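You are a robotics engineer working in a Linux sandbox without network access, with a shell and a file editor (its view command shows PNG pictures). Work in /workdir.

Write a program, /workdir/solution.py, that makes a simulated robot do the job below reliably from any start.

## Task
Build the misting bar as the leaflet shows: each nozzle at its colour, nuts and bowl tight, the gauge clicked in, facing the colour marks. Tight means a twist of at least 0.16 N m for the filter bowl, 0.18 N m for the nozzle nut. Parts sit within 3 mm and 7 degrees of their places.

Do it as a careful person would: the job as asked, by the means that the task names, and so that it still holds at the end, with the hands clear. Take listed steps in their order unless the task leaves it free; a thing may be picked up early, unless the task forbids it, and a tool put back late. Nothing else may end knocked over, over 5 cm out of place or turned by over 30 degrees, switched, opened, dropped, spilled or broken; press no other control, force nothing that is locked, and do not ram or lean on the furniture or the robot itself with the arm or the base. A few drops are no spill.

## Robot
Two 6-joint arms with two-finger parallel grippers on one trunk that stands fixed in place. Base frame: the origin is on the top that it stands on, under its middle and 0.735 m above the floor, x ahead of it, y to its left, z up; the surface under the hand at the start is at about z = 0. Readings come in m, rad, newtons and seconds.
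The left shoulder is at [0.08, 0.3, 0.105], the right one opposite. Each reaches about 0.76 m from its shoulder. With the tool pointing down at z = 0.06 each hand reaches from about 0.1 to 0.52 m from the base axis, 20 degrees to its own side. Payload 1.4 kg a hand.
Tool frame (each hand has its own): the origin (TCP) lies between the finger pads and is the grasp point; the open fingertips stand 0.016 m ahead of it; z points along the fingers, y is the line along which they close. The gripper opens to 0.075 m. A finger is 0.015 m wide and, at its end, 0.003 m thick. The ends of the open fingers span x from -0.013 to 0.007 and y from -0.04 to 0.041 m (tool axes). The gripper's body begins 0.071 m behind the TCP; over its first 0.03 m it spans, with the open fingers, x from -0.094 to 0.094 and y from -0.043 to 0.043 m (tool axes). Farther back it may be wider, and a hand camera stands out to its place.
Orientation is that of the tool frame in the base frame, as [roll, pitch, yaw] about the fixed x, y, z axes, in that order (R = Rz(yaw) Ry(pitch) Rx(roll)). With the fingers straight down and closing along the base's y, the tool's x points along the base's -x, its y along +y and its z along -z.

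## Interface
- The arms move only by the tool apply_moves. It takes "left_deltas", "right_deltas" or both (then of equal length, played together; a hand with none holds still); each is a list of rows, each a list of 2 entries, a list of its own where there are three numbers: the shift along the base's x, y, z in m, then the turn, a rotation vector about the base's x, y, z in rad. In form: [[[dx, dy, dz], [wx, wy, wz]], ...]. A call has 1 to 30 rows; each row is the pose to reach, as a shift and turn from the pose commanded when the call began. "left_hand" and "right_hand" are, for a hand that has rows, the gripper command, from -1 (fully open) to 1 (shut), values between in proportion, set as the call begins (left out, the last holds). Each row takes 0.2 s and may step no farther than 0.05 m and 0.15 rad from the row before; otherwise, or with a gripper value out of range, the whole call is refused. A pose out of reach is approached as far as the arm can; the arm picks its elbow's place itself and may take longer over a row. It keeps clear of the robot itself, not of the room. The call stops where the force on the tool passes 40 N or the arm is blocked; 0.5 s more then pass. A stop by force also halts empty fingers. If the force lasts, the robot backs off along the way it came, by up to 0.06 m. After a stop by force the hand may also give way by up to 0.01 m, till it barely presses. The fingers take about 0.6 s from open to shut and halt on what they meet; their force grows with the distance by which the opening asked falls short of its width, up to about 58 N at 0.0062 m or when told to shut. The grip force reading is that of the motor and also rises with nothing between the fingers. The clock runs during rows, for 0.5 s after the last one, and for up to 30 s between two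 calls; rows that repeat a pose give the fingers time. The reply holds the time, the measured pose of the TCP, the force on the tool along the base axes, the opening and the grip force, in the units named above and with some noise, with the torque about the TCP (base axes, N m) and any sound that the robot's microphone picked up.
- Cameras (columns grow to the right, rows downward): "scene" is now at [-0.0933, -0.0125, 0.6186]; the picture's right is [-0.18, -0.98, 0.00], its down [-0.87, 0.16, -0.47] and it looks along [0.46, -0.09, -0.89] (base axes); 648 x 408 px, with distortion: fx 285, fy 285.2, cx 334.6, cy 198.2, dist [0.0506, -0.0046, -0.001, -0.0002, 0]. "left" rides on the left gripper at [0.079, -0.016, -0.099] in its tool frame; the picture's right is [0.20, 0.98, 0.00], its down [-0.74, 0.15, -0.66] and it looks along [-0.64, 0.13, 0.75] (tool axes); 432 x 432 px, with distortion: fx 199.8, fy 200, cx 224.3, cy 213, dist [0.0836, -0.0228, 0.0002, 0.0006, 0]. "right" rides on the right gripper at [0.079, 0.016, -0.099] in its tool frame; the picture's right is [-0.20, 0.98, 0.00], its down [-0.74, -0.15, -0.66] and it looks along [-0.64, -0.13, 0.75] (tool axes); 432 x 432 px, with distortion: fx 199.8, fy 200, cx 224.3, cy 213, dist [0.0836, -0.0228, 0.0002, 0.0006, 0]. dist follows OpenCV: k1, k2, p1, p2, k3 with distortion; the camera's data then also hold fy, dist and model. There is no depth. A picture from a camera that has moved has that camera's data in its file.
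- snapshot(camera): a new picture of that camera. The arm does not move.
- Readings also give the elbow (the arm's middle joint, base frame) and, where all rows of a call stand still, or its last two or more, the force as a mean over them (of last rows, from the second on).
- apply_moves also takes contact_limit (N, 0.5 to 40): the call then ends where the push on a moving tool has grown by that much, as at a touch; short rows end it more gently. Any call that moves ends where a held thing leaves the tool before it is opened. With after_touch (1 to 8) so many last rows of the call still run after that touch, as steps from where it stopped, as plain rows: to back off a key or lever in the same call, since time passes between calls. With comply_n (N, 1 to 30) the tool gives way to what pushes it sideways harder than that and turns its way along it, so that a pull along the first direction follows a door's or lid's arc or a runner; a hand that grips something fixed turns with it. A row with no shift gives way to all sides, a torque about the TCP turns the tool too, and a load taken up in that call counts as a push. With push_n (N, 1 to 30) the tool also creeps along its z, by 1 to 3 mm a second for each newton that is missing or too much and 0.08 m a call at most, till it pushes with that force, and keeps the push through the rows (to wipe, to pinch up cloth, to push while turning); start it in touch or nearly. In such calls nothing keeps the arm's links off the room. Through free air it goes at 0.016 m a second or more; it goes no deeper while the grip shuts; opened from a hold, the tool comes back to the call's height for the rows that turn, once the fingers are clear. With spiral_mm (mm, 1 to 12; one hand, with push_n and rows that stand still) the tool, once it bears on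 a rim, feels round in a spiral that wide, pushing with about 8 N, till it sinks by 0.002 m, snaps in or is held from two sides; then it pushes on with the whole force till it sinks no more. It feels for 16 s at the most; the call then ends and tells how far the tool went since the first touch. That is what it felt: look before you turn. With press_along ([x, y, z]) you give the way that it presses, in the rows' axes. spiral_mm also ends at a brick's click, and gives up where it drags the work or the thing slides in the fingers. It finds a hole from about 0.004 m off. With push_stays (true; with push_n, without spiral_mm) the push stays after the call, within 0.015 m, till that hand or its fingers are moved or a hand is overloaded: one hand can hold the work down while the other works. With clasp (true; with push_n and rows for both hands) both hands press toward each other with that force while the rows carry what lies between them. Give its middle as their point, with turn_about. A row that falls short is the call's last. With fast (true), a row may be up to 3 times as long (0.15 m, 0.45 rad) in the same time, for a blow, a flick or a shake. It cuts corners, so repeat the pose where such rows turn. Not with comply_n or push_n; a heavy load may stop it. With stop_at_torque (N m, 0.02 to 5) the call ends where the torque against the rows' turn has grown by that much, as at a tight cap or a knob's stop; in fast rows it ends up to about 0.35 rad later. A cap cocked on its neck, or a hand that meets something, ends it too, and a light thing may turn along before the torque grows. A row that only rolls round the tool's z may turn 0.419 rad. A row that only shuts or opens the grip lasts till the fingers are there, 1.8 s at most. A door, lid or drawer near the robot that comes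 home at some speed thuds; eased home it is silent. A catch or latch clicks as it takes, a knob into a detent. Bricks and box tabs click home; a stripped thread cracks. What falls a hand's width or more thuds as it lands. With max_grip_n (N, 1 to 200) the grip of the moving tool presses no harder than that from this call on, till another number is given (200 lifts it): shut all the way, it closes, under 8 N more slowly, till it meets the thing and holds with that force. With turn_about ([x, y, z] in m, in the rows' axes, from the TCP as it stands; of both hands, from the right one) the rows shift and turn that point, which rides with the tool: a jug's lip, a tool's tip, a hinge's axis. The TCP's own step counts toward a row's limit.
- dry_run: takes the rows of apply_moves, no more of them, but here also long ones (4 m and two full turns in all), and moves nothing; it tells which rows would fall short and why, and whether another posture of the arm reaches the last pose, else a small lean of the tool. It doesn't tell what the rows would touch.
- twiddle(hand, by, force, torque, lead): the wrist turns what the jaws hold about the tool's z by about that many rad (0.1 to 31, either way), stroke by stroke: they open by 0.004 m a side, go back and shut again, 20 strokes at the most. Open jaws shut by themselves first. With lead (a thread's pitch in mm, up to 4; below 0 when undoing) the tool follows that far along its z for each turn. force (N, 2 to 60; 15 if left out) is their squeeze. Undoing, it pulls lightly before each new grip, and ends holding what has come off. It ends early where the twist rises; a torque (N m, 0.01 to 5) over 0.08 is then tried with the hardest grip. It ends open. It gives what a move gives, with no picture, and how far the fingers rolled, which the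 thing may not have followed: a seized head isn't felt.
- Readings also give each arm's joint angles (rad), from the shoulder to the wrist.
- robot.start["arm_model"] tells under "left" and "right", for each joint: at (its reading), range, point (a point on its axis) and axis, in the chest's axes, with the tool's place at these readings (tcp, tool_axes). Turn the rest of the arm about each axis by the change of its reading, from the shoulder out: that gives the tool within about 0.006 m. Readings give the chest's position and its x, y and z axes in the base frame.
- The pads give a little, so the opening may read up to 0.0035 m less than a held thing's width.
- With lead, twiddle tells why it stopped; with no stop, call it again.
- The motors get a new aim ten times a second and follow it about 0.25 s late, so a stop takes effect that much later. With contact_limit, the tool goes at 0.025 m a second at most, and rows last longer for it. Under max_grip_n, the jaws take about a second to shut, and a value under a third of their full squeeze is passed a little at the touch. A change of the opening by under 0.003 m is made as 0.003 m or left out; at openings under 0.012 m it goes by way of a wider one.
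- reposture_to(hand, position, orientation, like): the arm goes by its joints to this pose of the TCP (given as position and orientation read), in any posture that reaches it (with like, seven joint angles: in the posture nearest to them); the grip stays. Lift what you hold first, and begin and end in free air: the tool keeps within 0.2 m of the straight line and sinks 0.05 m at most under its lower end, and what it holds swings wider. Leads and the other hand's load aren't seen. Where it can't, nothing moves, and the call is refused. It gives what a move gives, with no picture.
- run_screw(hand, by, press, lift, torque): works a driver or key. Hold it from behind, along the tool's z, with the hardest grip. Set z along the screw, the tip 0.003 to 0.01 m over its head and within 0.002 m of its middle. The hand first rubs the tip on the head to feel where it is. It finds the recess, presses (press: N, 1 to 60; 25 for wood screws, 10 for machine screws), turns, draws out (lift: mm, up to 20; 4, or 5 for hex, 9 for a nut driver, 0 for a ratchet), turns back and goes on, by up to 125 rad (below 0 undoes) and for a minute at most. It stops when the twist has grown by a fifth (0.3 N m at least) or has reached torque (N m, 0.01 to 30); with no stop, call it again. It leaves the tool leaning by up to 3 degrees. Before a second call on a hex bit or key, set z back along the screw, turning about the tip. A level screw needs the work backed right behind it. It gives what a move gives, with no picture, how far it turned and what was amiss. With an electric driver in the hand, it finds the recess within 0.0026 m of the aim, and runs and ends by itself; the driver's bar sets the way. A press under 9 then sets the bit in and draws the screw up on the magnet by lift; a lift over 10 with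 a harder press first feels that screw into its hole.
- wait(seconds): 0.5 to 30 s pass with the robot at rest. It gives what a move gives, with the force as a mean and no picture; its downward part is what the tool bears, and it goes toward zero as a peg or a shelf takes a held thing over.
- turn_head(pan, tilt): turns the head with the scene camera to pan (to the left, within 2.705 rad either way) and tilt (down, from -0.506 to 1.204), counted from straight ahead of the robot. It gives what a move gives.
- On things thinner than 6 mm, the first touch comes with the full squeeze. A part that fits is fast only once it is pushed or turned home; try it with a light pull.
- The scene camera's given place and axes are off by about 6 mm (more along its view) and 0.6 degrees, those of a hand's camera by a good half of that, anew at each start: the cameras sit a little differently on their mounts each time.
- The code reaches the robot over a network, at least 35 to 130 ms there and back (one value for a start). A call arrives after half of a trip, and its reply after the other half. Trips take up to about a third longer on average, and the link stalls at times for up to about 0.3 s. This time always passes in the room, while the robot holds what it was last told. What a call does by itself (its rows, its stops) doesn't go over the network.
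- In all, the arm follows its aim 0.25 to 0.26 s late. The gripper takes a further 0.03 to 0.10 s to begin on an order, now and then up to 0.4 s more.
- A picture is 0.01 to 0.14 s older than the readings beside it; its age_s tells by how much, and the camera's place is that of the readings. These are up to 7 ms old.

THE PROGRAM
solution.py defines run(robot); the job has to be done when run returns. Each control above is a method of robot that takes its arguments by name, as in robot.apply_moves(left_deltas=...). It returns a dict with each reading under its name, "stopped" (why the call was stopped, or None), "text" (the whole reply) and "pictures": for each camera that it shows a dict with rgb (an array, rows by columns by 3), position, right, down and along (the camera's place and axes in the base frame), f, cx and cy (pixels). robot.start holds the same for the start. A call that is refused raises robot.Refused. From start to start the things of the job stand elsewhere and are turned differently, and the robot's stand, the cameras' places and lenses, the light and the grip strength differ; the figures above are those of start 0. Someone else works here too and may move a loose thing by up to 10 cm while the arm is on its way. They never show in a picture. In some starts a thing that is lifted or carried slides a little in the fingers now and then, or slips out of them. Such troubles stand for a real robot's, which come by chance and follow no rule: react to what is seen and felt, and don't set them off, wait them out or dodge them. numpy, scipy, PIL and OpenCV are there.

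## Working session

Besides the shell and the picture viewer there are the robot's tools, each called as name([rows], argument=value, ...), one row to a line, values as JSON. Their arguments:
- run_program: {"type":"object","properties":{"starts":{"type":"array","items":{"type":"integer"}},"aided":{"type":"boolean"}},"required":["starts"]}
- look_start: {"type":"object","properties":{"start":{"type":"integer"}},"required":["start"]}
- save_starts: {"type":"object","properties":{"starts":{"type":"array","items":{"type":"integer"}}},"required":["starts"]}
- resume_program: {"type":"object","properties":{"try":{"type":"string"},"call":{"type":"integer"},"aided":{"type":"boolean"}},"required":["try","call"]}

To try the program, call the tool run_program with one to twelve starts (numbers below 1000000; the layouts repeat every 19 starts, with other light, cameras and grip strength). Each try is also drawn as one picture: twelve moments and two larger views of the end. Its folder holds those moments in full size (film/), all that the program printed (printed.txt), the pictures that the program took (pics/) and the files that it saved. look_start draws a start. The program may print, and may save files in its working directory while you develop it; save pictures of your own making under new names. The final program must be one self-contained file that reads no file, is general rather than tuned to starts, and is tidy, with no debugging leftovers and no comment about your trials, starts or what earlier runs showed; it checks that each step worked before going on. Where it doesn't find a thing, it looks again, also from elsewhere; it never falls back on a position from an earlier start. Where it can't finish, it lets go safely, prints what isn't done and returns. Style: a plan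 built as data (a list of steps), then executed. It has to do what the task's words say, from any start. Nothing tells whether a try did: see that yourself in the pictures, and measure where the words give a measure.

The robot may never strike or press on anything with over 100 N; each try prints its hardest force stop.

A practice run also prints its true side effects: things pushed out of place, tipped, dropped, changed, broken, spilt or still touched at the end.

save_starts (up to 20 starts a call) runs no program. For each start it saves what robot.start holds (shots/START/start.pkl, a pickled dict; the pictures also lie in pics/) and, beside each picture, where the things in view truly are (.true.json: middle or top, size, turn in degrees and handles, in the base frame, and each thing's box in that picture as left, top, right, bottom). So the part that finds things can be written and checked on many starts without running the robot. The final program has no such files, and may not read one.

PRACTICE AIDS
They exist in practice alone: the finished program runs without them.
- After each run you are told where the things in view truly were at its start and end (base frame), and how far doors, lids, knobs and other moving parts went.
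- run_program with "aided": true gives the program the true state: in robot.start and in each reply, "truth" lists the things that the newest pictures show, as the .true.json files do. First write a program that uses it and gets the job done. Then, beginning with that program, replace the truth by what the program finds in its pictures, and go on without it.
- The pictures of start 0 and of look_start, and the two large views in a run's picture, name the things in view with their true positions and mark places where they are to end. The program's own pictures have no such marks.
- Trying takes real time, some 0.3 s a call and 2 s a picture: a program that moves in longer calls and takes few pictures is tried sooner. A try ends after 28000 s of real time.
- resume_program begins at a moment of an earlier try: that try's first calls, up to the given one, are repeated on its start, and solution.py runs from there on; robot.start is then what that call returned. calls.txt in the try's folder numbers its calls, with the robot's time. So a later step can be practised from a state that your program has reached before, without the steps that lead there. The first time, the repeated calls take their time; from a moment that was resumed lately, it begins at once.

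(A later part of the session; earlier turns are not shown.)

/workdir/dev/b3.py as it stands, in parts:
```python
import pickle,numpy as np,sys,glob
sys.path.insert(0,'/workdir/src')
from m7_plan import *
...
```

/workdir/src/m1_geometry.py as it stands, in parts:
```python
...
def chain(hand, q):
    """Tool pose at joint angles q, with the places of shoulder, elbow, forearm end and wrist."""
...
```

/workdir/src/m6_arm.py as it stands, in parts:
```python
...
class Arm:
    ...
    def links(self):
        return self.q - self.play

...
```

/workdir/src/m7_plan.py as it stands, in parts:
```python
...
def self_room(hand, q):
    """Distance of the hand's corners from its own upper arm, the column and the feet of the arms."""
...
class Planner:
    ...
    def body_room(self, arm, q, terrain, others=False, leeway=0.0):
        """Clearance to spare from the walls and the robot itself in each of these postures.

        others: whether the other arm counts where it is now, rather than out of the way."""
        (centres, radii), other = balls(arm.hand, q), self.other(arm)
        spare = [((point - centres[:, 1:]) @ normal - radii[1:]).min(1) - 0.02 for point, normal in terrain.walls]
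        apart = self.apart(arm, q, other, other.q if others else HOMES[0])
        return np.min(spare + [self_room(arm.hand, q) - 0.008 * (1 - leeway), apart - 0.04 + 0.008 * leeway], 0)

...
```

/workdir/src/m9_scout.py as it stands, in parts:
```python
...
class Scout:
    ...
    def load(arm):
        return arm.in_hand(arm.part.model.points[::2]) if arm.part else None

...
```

```bash
cd /workdir; python3 - <<'E'
import pickle,numpy as np,sys,glob,re
sys.path.insert(0,'/workdir/src')
from m7_plan import *
np.set_printoptions(precision=2,suppress=True,linewidth=200)
for f in sorted(glob.glob('runs/01[3-6]_*/log.txt')):
    ev=[(int(l[1:].split()[0]),'L' if 'leant' in l else '', 'A' if 'other arm' in l else 'B' if "robot's body" in l else '') for l in open(f) if 'leant' in l or 'would meet' in l]
    if not ev: continue
    try: R={x[0]:x for x in pickle.load(open(f.replace('log.txt','rec.pkl'),'rb'))}
    except: continue
    seen=[]
    for c,a,b in ev:
        if c in R and all(abs(R[c][3]-s).max()>.25 or k!=a+b for s,k in seen):
            q=R[c][3]; h=R[c][1]; seen.append((q,a+b)); t,links=chain(h,q)
            print(f[5:16],c,h[0],a+b,q,'tcp',t.p,'axis',t.axis,'fore',links[2],'wrist',links[3],'cam',t([.079,0,-.099]),'self %.3f'%self_room(h,q[None])[0])
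E
sed -n 95,146p src/m1_geometry.py
```

```text
013_start17 270 l B [-0.03 -0.4   2.41  1.23  1.38  0.7 ] tcp [0.17 0.24 0.07] axis [-0.1  -0.19 -0.98] fore [0.22 0.31 0.3 ] wrist [0.22 0.3  0.22] cam [0.12 0.21 0.18] self 0.006
013_start17 272 l B [ 0.91 -0.39  2.35  1.16  1.71 -0.33] tcp [0.17 0.22 0.07] axis [ 0.12  0.07 -0.99] fore [0.16 0.17 0.31] wrist [0.16 0.17 0.24] cam [0.13 0.29 0.17] self 0.000
013_start17 274 l L [ 0.9  -0.42  2.35  1.17  1.71 -0.34] tcp [0.17 0.22 0.08] axis [ 0.13  0.05 -0.99] fore [0.16 0.17 0.32] wrist [0.16 0.17 0.24] cam [0.13 0.29 0.18] self 0.000
013_start17 286 l LB [ 0.9  -0.42  2.35  1.17  1.71 -0.33] tcp [0.17 0.22 0.08] axis [ 0.13  0.05 -0.99] fore [0.16 0.17 0.32] wrist [0.16 0.17 0.24] cam [0.13 0.29 0.18] self -0.000
013_start2/ 489 l B [ 1.61  0.07  2.36  1.1   2.19 -0.82] tcp [0.18 0.15 0.06] axis [ 0.59  0.28 -0.76] fore [0.05 0.06 0.22] wrist [0.05 0.08 0.15] cam [0.17 0.16 0.18] self 0.020
013_start3/ 219 l B [-0.64 -0.67  2.67  0.6   1.15 -0.64] tcp [0.24 0.38 0.04] axis [ 0.62 -0.05 -0.78] fore [0.14 0.36 0.26] wrist [0.17 0.38 0.2 ] cam [0.12 0.39 0.07] self 0.005
013_start4/ 59 l B [ 1.25 -0.29  2.29  1.4   1.78 -0.48] tcp [0.14 0.23 0.1 ] axis [ 0.12  0.3  -0.95] fore [0.12 0.12 0.31] wrist [0.11 0.13 0.24] cam [0.14 0.27 0.22] self 0.004
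016_start20 523 r A [ 1.5   0.81  1.25  1.02  2.35 -1.64] tcp [0.24 0.16 0.06] axis [ 0.71 -0.01 -0.71] fore [0.09 0.15 0.22] wrist [0.09 0.16 0.15] cam [0.23 0.15 0.19] self 0.031
016_start20 586 r L [ 1.5   0.81  1.25  1.04  2.41 -1.59] tcp [0.24 0.15 0.07] axis [ 0.74 -0.02 -0.67] fore [0.09 0.16 0.23] wrist [0.09 0.16 0.15] cam [0.22 0.15 0.2 ] self 0.034
016_start20 587 r LA [ 1.5   0.81  1.25  1.04  2.41 -1.59] tcp [0.24 0.15 0.07] axis [ 0.74 -0.02 -0.67] fore [0.09 0.16 0.23] wrist [0.09 0.16 0.15] cam [0.22 0.15 0.2 ] self 0.034
016_start21 633 r L [ 1.23  0.29  3.   -1.42  2.89 -1.97] tcp [ 0.29 -0.17  0.1 ] axis [ 0.99 -0.1  -0.07] fore [ 0.1  -0.19  0.11] wrist [ 0.12 -0.12  0.08] cam [ 0.19 -0.22  0.16] self 0.034
016_start21 634 r LB [ 1.23  0.3   3.   -1.43  2.89 -1.97] tcp [ 0.29 -0.17  0.1 ] axis [ 0.99 -0.1  -0.07] fore [ 0.1  -0.19  0.11] wrist [ 0.12 -0.12  0.08] cam [ 0.19 -0.22  0.16] self 0.034
016_start36 479 l L [ 0.75  0.33  1.99  0.98  2.07 -1.24] tcp [0.34 0.2  0.04] axis [ 0.22  0.45 -0.87] fore [0.3  0.08 0.23] wrist [0.29 0.09 0.16] cam [0.35 0.21 0.16] self 0.150
LIMITS = np.array([[-2.5, 2.5], [-1.536, 2.059], [0.45, 3.054], [-1.536, 1.536], [0.3, 2.84], [-2.059, 2.059]])
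UPPER_ARM, FOREARM, WRIST = 0.264, np.array([0.245, 0, 0.06]), 0.074
FLANGE = np.array([[0, 0, 1.0], [0, 1, 0], [-1, 0, 0]])
TCP = np.array([0.044, 0, 0.1663])
DOWN = np.diag([-1.0, 1, -1])
SHOULDER = np.eye(6)[1]
HOMES = np.array([[swing, 0, 0.6, 1.0, np.pi / 2, 0] for swing in (0.1, -0.25, -0.6, 0.4)])


def shoulder(hand):
    return np.array([0.06, 0.3 * SIDE[hand], 0.105])


def chain(hand, q):
    """Tool pose at joint angles q, with the places of shoulder, elbow, forearm end and wrist."""
    s, q = SIDE[hand], np.moveaxis(q, -1, 0)
    R = about(Z, -s * q[0])
    links = [shoulder(hand) + R @ (0.02 * X)]
    for angle, link in ((q[1], UPPER_ARM * Z), (q[2] - np.pi / 2, FOREARM), (q[3], WRIST * X)):
        R = R @ about(Y, angle)
        links.append(links[-1] + R @ link)
    R = R @ about(Z, s * (q[4] - np.pi / 2)) @ about(X, -s * q[5]) @ FLANGE
    return Pose(links[-1] + R @ TCP, R), links


def forward(hand, q):
    return chain(hand, q)[0]


def inverse(hand, pose):
    """Joint angles of a tool pose; NaN where the arm is too short."""
    s = SIDE[hand]
    w = pose.p - pose.R @ TCP - shoulder(hand)
    swing = np.arctan2(w[..., 1], w[..., 0])
    M = about(Z, -swing) @ pose.R @ FLANGE.T
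    pitch = np.arctan2(-M[..., 2, 0], M[..., 0, 0])
    yaw = np.arcsin(np.clip(M[..., 1, 0], -1, 1))
    roll = np.arctan2(-M[..., 1, 2], M[..., 1, 1])
    u = np.hypot(w[..., 0], w[..., 1]) - 0.02 - WRIST * np.cos(pitch)
    v = w[..., 2] + WRIST * np.sin(pitch)
    fore = norm(FOREARM)
    with np.errstate(invalid="ignore"):
        bend = np.arccos((u * u + v * v - UPPER_ARM**2 - fore**2) / (2 * UPPER_ARM * fore))
    q2 = np.arctan2(u, v) - np.arctan2(fore * np.sin(bend), UPPER_ARM + fore * np.cos(bend))
    q3 = bend + np.arctan2(FOREARM[2], FOREARM[0])
    q4 = (pitch - q2 - q3 + 1.5 * np.pi) % (2 * np.pi) - np.pi
    return np.stack([-s * swing, q2, q3, q4, np.pi / 2 + s * yaw, -s * roll], -1)


def joint_room(q):
    """How far the joints stay from their nearest limit; negative when out of reach."""
    return np.nan_to_num(np.minimum(q - LIMITS[:, 0], LIMITS[:, 1] - q).min(-1), nan=-1.0)
```

```bash
cd /workdir; wc -l src/*.py; cat src/m6_arm.py
```

```text
    71 src/devtrace.py
   146 src/m1_geometry.py
   375 src/m2_vision.py
   143 src/m3_models.py
    77 src/m4_rig.py
   309 src/m5_find.py
   201 src/m6_arm.py
   326 src/m7_plan.py
   260 src/m8_bench.py
   204 src/m9_scout.py
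   395 src/ma_hands.py
   184 src/mb_job.py
  2691 total
from m5_find import *  # dev

# ---------------------------------------------------------------- driving a soft arm

class Setback(Exception):
    """Something did not go as planned; the step is tried again from what the cameras show."""

    def __init__(self, what, place=None, bar_moved=False):
        super().__init__(what)
        self.place, self.bar_moved = place, bar_moved


def subdivided(hand, path, shift, turn):
    """The joint path with points put in so that the tool steps no farther than this."""
    while True:
        tools = forward(hand, path)
        steps = np.maximum(norm(np.diff(tools.p, axis=0), axis=1) / shift,
                           norm(rotvec(tools.R[1:] @ np.swapaxes(tools.R[:-1], 1, 2)), axis=1) / turn)
        steps = np.maximum(steps, abs(np.diff(path, axis=0)).max(1) / (1.5 * turn))
        if steps.max() <= 1:
            return path
        path = np.concatenate([path[:1]] + [np.linspace(a, b, int(n) + 2)[1:] for a, b, n in zip(path, path[1:], steps)])


def paced(hand, path, pace):
    """Points along a joint path, one for each row, that start briskly and ease to a stop."""
    path = subdivided(hand, path, 0.01, 0.03)
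    tools = forward(hand, path)
    steps = np.maximum(norm(np.diff(tools.p, axis=0), axis=1) / 0.045,
                       norm(rotvec(tools.R[1:] @ np.swapaxes(tools.R[:-1], 1, 2)), axis=1) / 0.135)
    along = np.r_[0, np.cumsum(np.maximum(steps, abs(np.diff(path, axis=0)).max(1) / 0.2) + 1e-9)]
    left, step = [0.0], 0.06
    while left[-1] < along[-1]:
        left.append(left[-1] + min(step, pace, 0.6 * (along[-1] - left[-1]) + 0.3))
        step *= 2.2
    marks = along[-1] * (1 - np.array(left[::-1]) / left[-1])
    return np.stack([np.interp(marks, along, joint) for joint in path.T], 1)


class Arm:
    """One arm: its readings, its last command, and moves that allow for the friction and play of its joints."""

    PLAY = np.array([0.17, 0.08, 0.02, 0.03, 0.12, 0.09]) * DEG
    LAG = np.array([0.007, 0.018, 0.017, 0.015, 0.015, 0.015])
    SCATTER = np.array([0.002, 0.002, 0.002, 0.0012, 0.0012, 0.0012])
    STIFFNESS = np.array([80.0, 80, 80, 10, 10, 10])
    DITHER = np.r_[np.repeat(np.linspace(1.5, 0.6, 6) * (-1.0) ** np.arange(6), 2), 0]
    OPEN = 0.075

    def __init__(self, robot, hand):
        self.robot, self.hand, self.clicked = robot, hand, False
        self.note(robot.start)
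        self.aim, self.aim_known, self.refuge, self.play = self.q, False, self.q, np.zeros(6)
        self.rig = Rig(hand, self.reading.inv @ View(robot.start["pictures"][hand]).pose)
        self.sightings, self.finger_sightings = {}, {}
        self.part = self.in_hand = self.as_gripped = self.holding = self.clearest = None

    def note(self, reply):
        def read(name):
            return np.array(reply[f"{self.hand}_{name}"])

        self.reading = Pose(read("position"), Rotation.from_euler("xyz", read("orientation")).as_matrix())
        joints, solved = np.delete(read("joint angles"), 2), inverse(self.hand, self.reading)
        self.q = solved if abs(solved - joints).max() < 0.006 else joints
        self.width, self.force, self.moment = float(read("width")), read("wrist_force"), read("moment")
        self.text = reply.get("text", "")
        self.clicked |= any(sound in self.text.partition("heard")[2] for sound in ("snap", "click"))
        return reply

    @property
    def links(self):
        return self.q - self.play

    @property
    def tool(self):
        return self.rig.tool(self.links)

    def anchor(self, q=None):
        """Gives the arm an absolute command, so that later rows start from a known pose. Needs free air."""
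        q = np.clip(self.q if q is None else q, LIMITS[:, 0] + 0.01, LIMITS[:, 1] - 0.01)
        pose = forward(self.hand, q)
        try:
            self.note(self.robot.reposture_to(hand=self.hand, position=pose.p.tolist(), like=np.insert(q, 2, 0).tolist(),
                                              orientation=Rotation.from_matrix(pose.R).as_euler("xyz").tolist()))
            self.aim, self.aim_known = q, True
        except self.robot.Refused as refusal:
            print(f"the {self.hand} arm keeps its last command: {refusal}")

    def _take_up_play(self, before, aims):
        q, play, travel = before, self.play, 0
        for aim in aims:
            step = np.clip(q, aim - self.LAG, aim + self.LAG) - q
            q, play, travel = q + step, np.clip(play + step, -self.PLAY, self.PLAY), travel + abs(step)
        self.play = np.where(travel > 0.01, play, np.clip(self.play + self.q - before, -self.PLAY, self.PLAY))

    def send(self, aims, width=None, **options):
        """Commands these joint angles, one row each. Returns why the arm stopped early, or None."""
        aims = np.clip(aims, LIMITS[:, 0] - 0.02, LIMITS[:, 1] + 0.02)
        aims = subdivided(self.hand, np.vstack([self.aim, aims]), 0.049, 0.148)[1:]
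        if width is not None:
            options[f"{self.hand}_hand"] = float(np.clip(1 - 2 * width / self.OPEN, -1, 1))
        for rows in np.array_split(aims, (len(aims) + 29) // 30):
            before, origin, poses = self.q, forward(self.hand, self.aim), forward(self.hand, rows)
            deltas = poses.minus(origin).reshape(-1, 2, 3).tolist()
            reply = self.note(self.robot.apply_moves(**{f"{self.hand}_deltas": deltas}, **options))
            self.aim = rows[-1]
            self._take_up_play(before, rows)
            record(self)  # dev
            if reply["stopped"] or "out of reach" in self.text:
                way = np.vstack([before, rows])
                self.refuge = way[max(norm(way - self.q, axis=1).argmin() - 3, 0)]
                self.aim, self.aim_known = self.q, False
                if reply["stopped"] or abs(self.q - rows[-1]).max() > 0.1:
                    return reply["stopped"] or "out of reach"
        return None

    def follow(self, path, pace=1.0, push=None, **options):
        """Takes the links through these joint angles, leading each joint by what its friction holds back.

        push: a force to exert meanwhile, and the point of the tool where it acts."""
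        path = paced(self.hand, np.vstack([self.links, path]), pace)
        lean = np.clip((self.aim - self.q) / self.LAG, -1, 1)
        slack, aims = self.aim - self.links - (self.LAG + self.PLAY) * lean, []
        for before, q in zip(path, path[1:]):
            lean = np.clip(lean + (q - before) / 0.003, -1, 1)
            slack = slack * np.clip(1 - abs(q - before) / 0.01, 0, 1)
            aims.append(q + (self.LAG + self.PLAY) * lean + slack + (self.strain(q, *push) if push else 0))
        return self.send(np.array(aims), **options)

    def strain(self, q, force, point):
        """How far the command must lie beyond the joints for a point of the tool to exert this force."""
        return force @ self.rig.slopes(q, point) / self.STIFFNESS

    def line(self, start, goal):
        """Joint angles along the straight way between two tool poses, as far as it is in reach."""
        change = goal.minus(start)
        share = np.linspace(0, 1, int(max(norm(change[:3]) / 0.006, norm(change[3:]) / 0.05)) + 2)[:, None]
        path = self.rig.joints(Pose(start.p + share * change[:3], rot(share * change[3:]) @ start.R))
        return path[np.cumprod(joint_room(path) > -0.01) > 0]

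    def rest(self):
        """Takes the strain off the joints."""
        return self.send(self.q[None])

    def grip(self, width, rows=3, **options):
        """Sets the opening with the arm at rest, and once more if the call is cut short."""
        for _ in range(2):
            if not self.send(np.tile(self.q, (rows, 1)), width=width, **options):
                break

    def swing(self, point, height, step=0.004, ease=True):
        """Takes a point of the tool to a height with the shoulder alone, which leaves the other joints undisturbed."""
        change = (self.rig.swung(self.links, point, height) - self.links)[1]
        way = np.sign(change)
        begin = self.q[1] + way * max(way * (self.aim - self.q)[1], 0.75 * self.LAG[1])
        share = np.linspace(0, 1, int(abs(height - self.tool(point)[2]) / step) + 3)[1:]
        aims = np.tile(self.q if ease else self.aim, (len(share), 1))
        aims[:, 1] = begin + change * (1 - (1 - share) ** 1.6)
        return self.send(aims)

    @property
    def bearing(self):
        """Roughly the force with which the shoulder presses down, beyond its friction."""
        return ((self.aim - self.q - self.LAG) * self.STIFFNESS)[1] / norm((self.reading.p - shoulder(self.hand))[:2])

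    def sink(self, point, height, force=2.0, tolerance=0.0007):
        """Swings a point of the tool down to a height or until it bears on something. Returns what is left."""
        for stage in range(12):
            above = self.tool(point)[2] - height
            if above < tolerance or stage and self.bearing > force:
                break
            self.swing(point, height + max(above - 0.007, 0), 0.0025, ease=not stage)
        return self.tool(point)[2] - height

    def miss(self, point, target):
        """How far beside the target a swing would take a point of the tool."""
        return (target - self.rig.tool(self.rig.swung(self.links, point, target[2]))(point))[:2]

    def trim(self, point, target, tolerance, tries=3):
        """Shakes a joint or two into the place from which a swing takes a point of the tool to the target."""
        trail = []  # dev
        for _ in range(tries):
            miss = self.miss(point, target)
            trail.append(mm(miss))  # dev
            if norm(miss) < tolerance:
                break
            J = self.rig.slopes(self.rig.swung(self.links, point, target[2]), point)
            J = J[:2] - np.outer(J[:2, 1] / J[2, 1], J[2])
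            choices = []
            for joints in map(list, itertools.chain(*(itertools.combinations((0, 2, 3, 4, 5), n) for n in (1, 2)))):
                A = J[:, joints]
                change = np.linalg.solve(A.T @ A + 4e-5 * np.eye(len(joints)), A.T @ miss)
                scatter = ((A * self.SCATTER[joints]) ** 2).sum()
                choices.append((norm(miss - A @ change) ** 2 + scatter + 1e-4 * change @ change, joints, change))
            _, joints, change = min(choices, key=lambda c: c[0])
            trail.append(joints)  # dev
            aims = np.tile(self.q, (len(self.DITHER), 1))
            aims[:, joints] = self.links[joints] + change + np.outer(self.DITHER, np.copysign(self.LAG[joints], change))
            self.send(aims)
            self.play[joints] = 0
        log("   trim", *trail, mm(self.miss(point, target)))  # dev
```

```bash
cd /workdir; cat src/ma_hands.py
```

```text
from m9_scout import *  # dev

# ---------------------------------------------------------------- taking and putting parts

PAD = np.array([0.001, 0, 0.01])


def moved_with(kind, tool, before, after):
    """The tool pose that holds a part at the pose after as this one holds it at the pose before."""
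    centre = before.inv(tool(PAD))[2] * Z
    turn = turn_onto(before.axis, after.axis) if kind.round else after.R @ before.R.T
    return tool.turned(turn, before(centre)).shifted(after(centre) - before(centre))


class Handler(Scout):
    """Picks parts up, checks how they sit in the fingers, and puts them down or into holes."""

    @staticmethod
    def above(arm, tool, lift, rise):
        """Joint angles of the tool lifted straight up as far as it goes, and swung up to the whole rise."""
        path = arm.line(tool, tool.shifted(lift * Z))
        if not len(path):
            raise Setback(f"the {arm.hand} arm cannot reach that far")
        return np.vstack([arm.rig.swung(path[-1], PAD, tool(PAD)[2] + rise), path[::-1]])

    def withdraw(self, arm, rise):
        """Takes the hand straight up, as far as the arm has room."""
        tool, terrain = arm.tool, self.bench.terrain()
        now, swung = self.planner.body_room(arm, np.array([arm.links, arm.rig.swung(arm.links, PAD, tool(PAD)[2] + rise)]), terrain)
        least = min(now, 0) - 0.006
        if tool.p[2] > 0.07 and swung > least:
            self.check(arm, arm.swing(PAD, tool(PAD)[2] + rise, 0.008))
        else:
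            way = self.above(arm, tool, min(rise, 0.025), rise)[::-1]
            self.check(arm, arm.follow(way[np.cumprod(self.planner.body_room(arm, way, terrain) > least) > 0], 0.2))

    def recheck(self, part, view):
        """Brings a part's pose up to date from a close view; a setback if it is no longer where it was."""
        bench, before, middle, perch = self.bench, part.pose, part.middle, part.perch
        world = bench.world(part)
        if bench.finder.follow_up(part, view, world) < 1.2:
            shot(view, [part], f"doubt {part.sure:.2f}", part.middle)  # dev
            again = bench.finder.identify([part.kind], middle, [view], world, 0.02)
            if again and again.sure > part.sure:
                part.pose, part.sure, part.perch = again.pose, again.sure, None
        shot(view, [part], f"recheck {part.sure:.2f}", part.middle)  # dev
        compare(f"recheck {part.sure:.2f}", part)  # dev
        if part.sure < 0.7:
            part.pose, part.perch = before, perch
            fit = bench.finder.refine(part, [view], world)
            if presence(part, fit, [view], world) < 0.45 or norm(part.middle - middle) > 0.005:
                bench.parts.remove(part)
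                bench.audit(view)
                raise Setback(f"the {part.kind.name} is not where it was", middle)
        bench.audit(view)
        turn = angle_between(part.pose.axis, before.axis) if part.kind.round else norm(part.pose.minus(before)[3:])
        if norm(part.middle - middle) > 0.009 or turn > 12 * DEG or part not in bench.parts:
            raise Setback(f"the {part.kind.name} has moved", middle)

    def pick(self, arm, part, planned, width, opening):
        """Takes the part with the tool at this pose, as corrected by two last looks, and lifts it."""
        bench, kind, before = self.bench, part.kind, part.pose
        self.travel(arm, self.above(arm, planned, 0.02, 0.035)[0], opening)
        view = bench.look(arm)
        bench.calibrate(arm, [view], sigmas=(0.002,) * 3 + (0.008,) * 3)
        self.recheck(part, view)
        tool = moved_with(kind, planned, before, part.pose)
        way = self.above(arm, tool, 0.02, 0.03)
        if min(self.planner.hand_room(arm, way, opening, bench.terrain(part)).min(),
               self.planner.body_room(arm, way, bench.terrain(part), leeway=1.0).min()) < -0.005:
            raise Setback(f"there is no room for the fingers at the {kind.name}")
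        self.check(arm, arm.follow(way[:-1], 0.2))
        view, seen = bench.look(arm), part.pose
        fit = bench.finder.refine(part, [view], bench.world(part), ((4, 3), (2, 2)))
        shot(view, [part], f"last {fit.quality:.2f} {fit.count}", part.middle)  # dev
        compare(f"last {fit.quality:.2f}", part)  # dev
        if fit.quality < 0.4:
            part.pose = seen
        tool = moved_with(kind, planned, before, part.pose)
        arm.trim(PAD, tool(PAD), 0.0011, 2)
        left = arm.sink(PAD, tool(PAD)[2])
        log("pick at", mm(arm.tool(PAD) - tool(PAD)), (rotvec(arm.tool.R @ tool.R.T) / DEG).round(1))  # dev
        held = arm.tool.inv @ part.pose
        if left < 0.003:
            arm.grip(0, 4, max_grip_n=kind.squeeze)
        log("gripped", arm.width, width)  # dev
        if not -0.004 < arm.width - width < 0.003:
            arm.grip(opening)
            self.withdraw(arm, 0.03)
            raise Setback(f"the fingers missed the {kind.name}", part.middle)
        centre, spindle = held(held.inv(PAD)[2] * Z), held.R[:, 2 if kind.round else 0]
        held = held.turned(turn_onto(spindle, unit(spindle * [1, 0, 1])), centre).shifted(-Y * centre[1])
        arm.part, arm.in_hand, arm.as_gripped, arm.holding, arm.clearest = part, held, held, arm.width, 0.85
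        bench.parts.remove(part)
        part.seat = part.perch = None
        self.withdraw(arm, 0.03)
        if not self.measure_hold(arm, bench.look(arm), True):
            print(f"the {kind.name} is hard to see between the fingers")

    def measure_hold(self, arm, view, fresh=False):
        """Measures how the part sits between the fingers. Returns whether the picture showed it.

        Unless it is fresh from the grip, a part that has moved has most likely slid along its own axis."""
        self.check(arm)
        part, tool, world, before = arm.part, arm.tool, self.bench.world(), arm.in_hand
        upward = unit(before.axis * [1, 0, 1])
        axes = tool.R @ np.array([np.cross(Y, upward), Y, upward]).T
        shifts = (0.0018, 0.0004, 0.0013) if fresh else (0.0008, 0.0004, 0.0025)
        turns = ({STRAINER: 0.06, GAUGE: 0.08}.get(part.kind, 0.015), 0.06, 0.02)

        def fitted(start, anchor):
            body = Body(part.model, tool @ start, shadowed=True)
            prior = prior_about(tool(PAD), body.pose.p, shifts + turns, axes)
            fit = fit_body(body, [view], world, prior, (4, 3, 2, 2), tool @ anchor, 1.5)
            return fit.quality * min(fit.count / 40, 1), tool.inv @ body.pose

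        def moved(pose):
            return norm(pose(part.model.points) - before(part.model.points), axis=1).mean()

        quality, held = fitted(before, arm.as_gripped)
        if quality < arm.clearest - 0.1 or moved(held) > 0.002:
            log("   doubt hold %.2f" % quality, mm(moved(held)))  # dev
            S.wide = getattr(S, "wide", 0) + 1  # dev
            starts = [before.turned(about(Y, tip * DEG), PAD).shifted(slide * MM * upward)
                      for tip in (0, -12, 12) for slide in (0, -4, 4, -8)]
            starts += [before.shifted(slide * MM * np.cross(Y, upward)) for slide in (-4, 4)]
            starts += [before.turned(about(np.cross(Y, upward), skew * DEG), PAD) for skew in (-12, 12) if part.kind is STRAINER]
            other, slid = max((fitted(start, start) for start in starts), key=lambda f: f[0] - 10 * moved(f[1]))
            if other > max(quality + 0.12, 0.5):
                quality, held, arm.as_gripped = other, slid, slid
            arm.clearest = min(arm.clearest, quality + 0.03)
        if quality > 0.35:
            arm.in_hand = held
            arm.as_gripped = held if fresh else arm.as_gripped
        part.pose = tool @ arm.in_hand
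        change, S.q = held.minus(before), quality  # dev
        shot(view, [Body(part.model, part.pose, shadowed=True)], f"held {quality:.2f}", part.middle, 0.04)  # dev
        compare(f"held {quality:.2f} {mm(change[:3])} {(change[3:] / DEG).round(1)}", part)  # dev
        return quality > 0.35

    def let_go(self, arm, pose, rise=0.03):
        """Opens the fingers, notes that the part is now at this pose, and takes the hand up."""
        part, arm.part = arm.part, None
        arm.grip(min(arm.width + 0.013, arm.OPEN))
        part.pose = pose
        self.bench.parts.append(part)
        self.withdraw(arm, rise)
        return part

    def put_pose(self, arm, station):
        tool = self.planner.put_pose(arm, station, self.bench.terrain())
        if tool is None:
            raise Setback(f"the {arm.part.kind.name} cannot be put there as it is held")
        return tool

    def put_down(self, arm, station):
        """Sets the held part on the board."""
        bench, part = self.bench, arm.part
        self.travel(arm, self.above(arm, self.put_pose(arm, station), 0.015, 0.025)[0])
        view = bench.look(arm)
        self.measure_hold(arm, view)
        tool = self.put_pose(arm, station)
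        way = self.above(arm, tool, 0.015, 0.02)
        self.travel(arm, way[0])
        self.check(arm, arm.follow(way[:-1], 0.15))
        points = arm.in_hand(part.model.points)
        lowest = points[tool(points)[:, 2].argmin()]
        left = arm.sink(lowest, tool(lowest)[2] - 0.005, 1.0)
        log("put down", mm(left - 0.005), "tip %.0f" % (angle_between((arm.tool @ arm.in_hand).axis, Z) / DEG))  # dev
        self.check(arm)
        shift = (arm.tool @ arm.in_hand)(part.model.centre) - station.pose(part.model.centre)
        self.let_go(arm, station.pose.shifted(shift * [1, 1, 0]))

    def sight_hole(self, arm, hole):
        """Measures the held part and the hole in one picture. Returns the picture and the mouth's place."""
        view = self.bench.look(arm)
        self.measure_hold(arm, view)
        seen = self.bench.sight(hole.body, view, [arm.part])
        if hole.body is self.bench.bar and (seen is None or norm(seen.pose(hole.mouth) - hole.body.pose(hole.mouth)) > 0.006):
            raise Setback("the bar has moved", bar_moved=True)
        seen = seen or hole.body
        shot(view, [arm.part, seen], "hover", seen.pose(hole.mouth), 0.03, 256)  # dev
        return view, seen.pose(hole.mouth)

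    def line_up(self, arm, hole, height, offset, tolerance):
        """Hovers with the foot at this height over the hole, where a swing takes it in. Returns the mouth's place."""
        mouth = hole.body.pose(hole.mouth)
        for look in range(4):
            above = arm.tool(arm.in_hand.p)[2] - mouth[2] - height
            if abs(above) > 0.0015:
                self.check(arm, arm.swing(arm.in_hand.p, mouth[2] + height))
                arm.rest()
            mouth = self.sight_hole(arm, hole)[1]
            miss = arm.miss(arm.in_hand.p, mouth + offset)
            log("  line up", mm(miss), mm(arm.tool(arm.in_hand.p)[2] - mouth[2]), "tip %.1f" % (arm.part.tip / DEG))  # dev
            if norm(miss) < tolerance * (1 + look / 3) or look == 3:
                break
            arm.trim(arm.in_hand.p, mouth + offset, 0.7 * tolerance)
        return mouth

    def bring_over(self, arm, station):
        """Carries the held part over a hole, so that it comes to stand as planned when it swings down to the mouth."""
        bench, hole = self.bench, station.hole
        for _ in range(3):
            mouth = hole.body.pose(hole.mouth)
            tool = self.put_pose(arm, station)
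            meant, landing = tool @ arm.in_hand, arm.line(tool, tool.shifted(hole.depth * Z))[-1]
            self.travel(arm, arm.rig.swung(landing, arm.in_hand.p, mouth[2] + hole.hovers[0] + 0.01))
            view, mouth = self.sight_hole(arm, hole)
            if hole.under and bench.gone(hole.under, view, 0.4):
                raise Setback(f"the {hole.under.kind.name} has left its place", mouth)
            landed = arm.rig.tool(arm.rig.swung(arm.links, arm.in_hand.p, mouth[2])) @ arm.in_hand
            turn = angle_between(landed.axis, meant.axis) if arm.part.kind.round else norm(landed.minus(meant)[3:])
            log("  over", mm(landed.p - mouth), "turn %.1f" % (turn / DEG), "lean %.0f" % (angle_between(meant.axis, Z) / DEG), "tool %.0f" % (angle_between(tool.axis, -Z) / DEG))  # dev
            if turn < 3 * DEG + station.slack / 3 and norm(landed.p - mouth) < 0.007:
                return

    def enter(self, arm, station, needed):
        """Feeds the held part's foot into a hole, at least this deep, by tapping until it goes in."""
        hole = station.hole
        self.bring_over(arm, station)
        for height in hole.hovers[:-1]:
            self.line_up(arm, hole, height, np.zeros(3), 0.0015)
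        for tap in range(9):
            offset = about(Z, 2.4 * tap) @ X * 0.75 * hole.play * np.sqrt(max(tap - 1, 0))
            mouth = self.line_up(arm, hole, hole.hovers[-1], offset, 0.62 * hole.play)
            sunk = hole.depth + 0.001 - arm.sink(arm.in_hand.p, mouth[2] - hole.depth - 0.001)
            log("  tap", tap, "sunk", mm(sunk), mm(arm.tool(arm.in_hand.p) - mouth), "bearing %.1f" % arm.bearing)  # dev
            self.check(arm)
            if sunk > needed:
                self.sight_hole(arm, hole)  # dev
                return
            view, mouth = self.sight_hole(arm, hole)
            foot = arm.tool(arm.in_hand.p)
            along = (foot - view.pose.p) * (mouth[2] - foot[2]) / (foot - view.pose.p)[2]
            log("  touch", mm(foot - mouth), mm(along))  # dev
            if norm(along) < 0.006 and len(hole.hovers) == 1 and hole.body is self.bench.bar:
                arm.in_hand = arm.as_gripped = arm.in_hand.shifted(along @ arm.tool.R)
        self.withdraw(arm, hole.hovers[0] + 0.01)
        raise Setback(f"the {arm.part.kind.name} does not go in")

    def set_aside(self, arm, station):
        """Leaves the held part at a station on its way."""
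        if station.hole:
            self.enter(arm, station, 0.6 * station.hole.depth - 0.009 * np.sin(station.slack))
            self.let_go(arm, station.pose)
        else:
            self.put_down(arm, station)

    def fetch(self, part, goal, shunned):
        """Returns the arm that holds the part fit for the goal, after putting it down and taking it anew if need be."""
        for _ in range(6):
            way = self.planner.way(part, goal, self.bench.waystations(part), self.bench.terrain(part), shunned)
            if way is None:
                self.bench.parts.remove(part)
                raise Setback(f"there is no way to take the {part.kind.name}", part.middle)
            arm, tool, width, opening, station = way
            log("--- leg", arm.hand, "tilt %.0f" % (grasps_of(part.kind).tilt[S.grasp[0]] / DEG), "style", grasps_of(part.kind).style[S.grasp[0]], S.grasp[1:], "total %.1f" % S.total, arm.rig.joints(tool).round(2), "goal" if station is goal else (mm(station.pose.p), bool(station.hole)))  # dev
            shunned.append((arm, tool))
            self.pick(arm, part, tool, width, opening)
            if station is goal:
                return arm
            self.set_aside(arm, station)
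            shunned.clear()
        raise Setback(f"the {part.kind.name} does not come to lie as needed")

    def inspect(self, arm, part, seat):
        """Where a part that was left at this seat on the bar really is, in the bar's frame, as seen from two sides."""
        bench = self.bench
        views = [bench.look(arm)]
        views += filter(None, [self.look_at(part.middle, views, [arm])])
        for view in views:
            seen = bench.sight(bench.bar, view)
            if seen is None:
                raise Setback("the bar has moved", bar_moved=True)
            view.carry(bench.bar.pose @ seen.pose.inv @ view.pose)
        fits = []
        for rise in (0, 0.004, 0.009):
            part.pose = bench.bar.pose @ seat.shifted(rise * Z)
            prior = stiffness((0.0015, 0.0015, 0.004, 0.06, 0.06, 0.2))
            fit = fit_body(part, views, bench.world(), prior, (5, 3, 2, 2), gap=1.5)
            fits.append((presence(part, fit, views, bench.world()) - 10 * rise, part.pose))
        quality, part.pose = max(fits, key=lambda f: f[0])
        for view in views:  # dev
            shot(view, [part], f"inspect {quality:.2f}", part.middle)  # dev
        compare(f"inspect {quality:.2f} {mm((bench.bar.pose.inv @ part.pose).p - seat.p)}", part)  # dev
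        if quality < 0.38:
            bench.parts.remove(part)
            bench.audit(views[-1])
            raise Setback(f"the {part.kind.name} is not in its place", part.middle)
        return bench.bar.pose.inv @ part.pose

    def come_over(self, arm, part, tools, opening):
        """Brings the hand over a part on the bar. Returns the tool poses as corrected by a look at the bar."""
        bench = self.bench
        self.make_way(arm, arm.rig.joints(tools))
        self.travel(arm, self.above(arm, tools[0], 0, 0.04)[0], opening)
        seen = bench.sight(bench.bar, bench.look(arm))
        if seen is None or norm(seen.pose(part.seat.p) - bench.bar.pose(part.seat.p)) > 0.006:
            raise Setback("the bar has moved", bar_moved=True)
        return tools.shifted(seen.pose(part.seat.p) - bench.bar.pose(part.seat.p))

    def twist(self, arm, part, tools, squeeze, pace, limit):
        """Grips a part at the first tool pose, turns it through the others unless the twist grows to the limit,
        and lets go. Returns how far the fingers rolled and the twist at the end."""
        width, start = part.kind.turning[0] * MM, tools[0](PAD)
        log("  at", mm(arm.tool(PAD) - start))  # dev
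        arm.trim(PAD, start, 0.002, 2)
        if abs(arm.tool(PAD)[2] - start[2]) > 0.003:
            arm.swing(PAD, start[2])
        arm.grip(0, max_grip_n=squeeze)
        held, roll = -0.004 < arm.width - width < 0.003, arm.q[5]
        stopped = held and arm.follow(arm.rig.joints(tools), pace, (-2.5 * Z, PAD), stop_at_torque=limit)
        rolled, twist = abs(arm.q[5] - roll), np.inf if stopped and "torque" in stopped else arm.moment[2]
        log("  stroke", squeeze, arm.width, "turned %.0f" % (rolled / DEG), mm(arm.tool(PAD) - tools[-1](PAD)), arm.force, arm.moment, twist)  # dev
        arm.grip(width + 0.014)
        if not held or stopped and twist < np.inf:
            self.withdraw(arm, 0.04)
            raise Setback(f"the fingers lost the {part.kind.name}", part.middle)
        return rolled, twist

    def screw(self, part, torque, most):
        """Runs a part down its thread with a light grip, then tightens it slowly with a firm one until the twist
        is this torque above that of free turning. Returns the arm and how far it turned, or None after the most."""
        bench, (width, _, light, firm) = self.bench, part.kind.turning
        stroke = self.planner.stroke(part.kind, bench.bar.pose(part.seat.p) - 0.003 * Z, bench.terrain(part))
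        if stroke is None:
            raise Setback(f"there is no room to turn the {part.kind.name}")
        arm, tools = stroke
        log("stroke", arm.hand, 5 * len(tools.p), "tilt %.0f" % (angle_between(tools.axis[0], -Z) / DEG))  # dev
        tools = self.come_over(arm, part, tools, width * MM + 0.014)
        rolls, middle = arm.rig.joints(tools)[:, 5], len(tools.p) // 2
        self.check(arm, arm.follow(arm.rig.joints(tools[:1]), 0.2))
        turned, idle, drift, seated, tight = 0.0, 0.18, np.zeros(3), False, False
        for count in range(40):
            first, now = (middle - 3) * seated, abs(rolls - arm.q[5]).argmin()
            way = tools[np.linspace(now, first, abs(now - first) + 1).astype(int)]
            if count and seated:
                self.check(arm, arm.follow(arm.rig.joints(way), 0.7))
            elif count:
                self.check(arm, arm.follow(arm.rig.joints(way.shifted(-np.linspace(0 * drift, drift, len(way.p))))))
                drift = np.clip(drift + 0.8 * (arm.tool(PAD) - tools[0](PAD)) * (now > middle), -0.006, 0.006)
            if seated:
                rolled, twist = self.twist(arm, part, tools[first:first + 7], firm, 0.2, idle + torque + 0.1)
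            else:
                rolled, twist = self.twist(arm, part, tools, light, 1.0, torque)
            turned, idle = turned + rolled, np.clip(twist, 0.08, idle)
            tight, seated = seated and twist > idle + torque, twist > idle + torque / 2
            if tight or turned > most and not seated:
                break
        self.withdraw(arm, 0.04)
        return arm, turned if tight else None

    def bear_down(self, arm, point, forces):
        """Presses a point of the tool straight down, harder and harder, until there is a click."""
        arm.clicked = False
        top = arm.tool(point)  # dev
        for force in forces:
            stopped = arm.send(np.tile(arm.q + arm.strain(arm.q, -force * Z, point), (2, 1)))
            log("  push", force, mm(arm.tool(point) - top), arm.force, arm.clicked)  # dev
            if stopped or arm.clicked:
                break
        arm.rest()
        return arm.clicked

    def push_in(self, arm, pose):
        """Turns the held part in its socket to face like this pose and pushes it in. Returns whether it clicked."""
        tool, foot = arm.tool, arm.in_hand.p
        turn = pose.minus(tool @ arm.in_hand)[5]
        log("  facing %.1f" % (turn / DEG))  # dev
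        if abs(turn) > 1.5 * DEG:
            self.check(arm, arm.follow(arm.line(tool, tool.turned(about(Z, turn), tool(foot))), 0.15))
        arm.grip(0, 2, max_grip_n=55)
        return self.bear_down(arm, foot, np.arange(8, 29, 4))

    def press(self, part):
        """Presses on the gauge's rim with both fingertips until it clicks in."""
        bench, opening, tips = self.bench, 0.022, np.array([0.001, 0, 0.016])
        R = np.array([about(Z, spin * DEG) @ about(Y, tilt * DEG) @ DOWN for spin in (0, 180) for tilt in range(-30, 31, 5)])
        tools = bench.bar.pose @ part.seat @ Pose(0.062 * Z - R @ tips, R)
        costs = np.array([self.planner.rate(arm, tools, np.full(len(R), opening), Station(None, 0.0, gap=0.0),
                                            bench.terrain(part)) for arm in self.arms])
        if costs.min() == np.inf:
            raise Setback("the gauge's top is out of reach")
        a, best = np.unravel_index(costs.argmin(), costs.shape)
        arm = self.arms[a]
        rim = self.come_over(arm, part, tools[[best]], opening)[0](tips)
        self.check(arm, arm.swing(tips, rim[2] + 0.008))
        arm.trim(tips, rim, 0.0012)
        left = arm.sink(tips, rim[2] - 0.006)
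        log("  on rim", mm(arm.tool(tips) - rim))  # dev
        clicked = left > 0.002 and self.bear_down(arm, tips, np.arange(12, 37, 4))
        self.withdraw(arm, 0.035)
        if not clicked:
            raise Setback("the gauge does not click in", part.middle)
```

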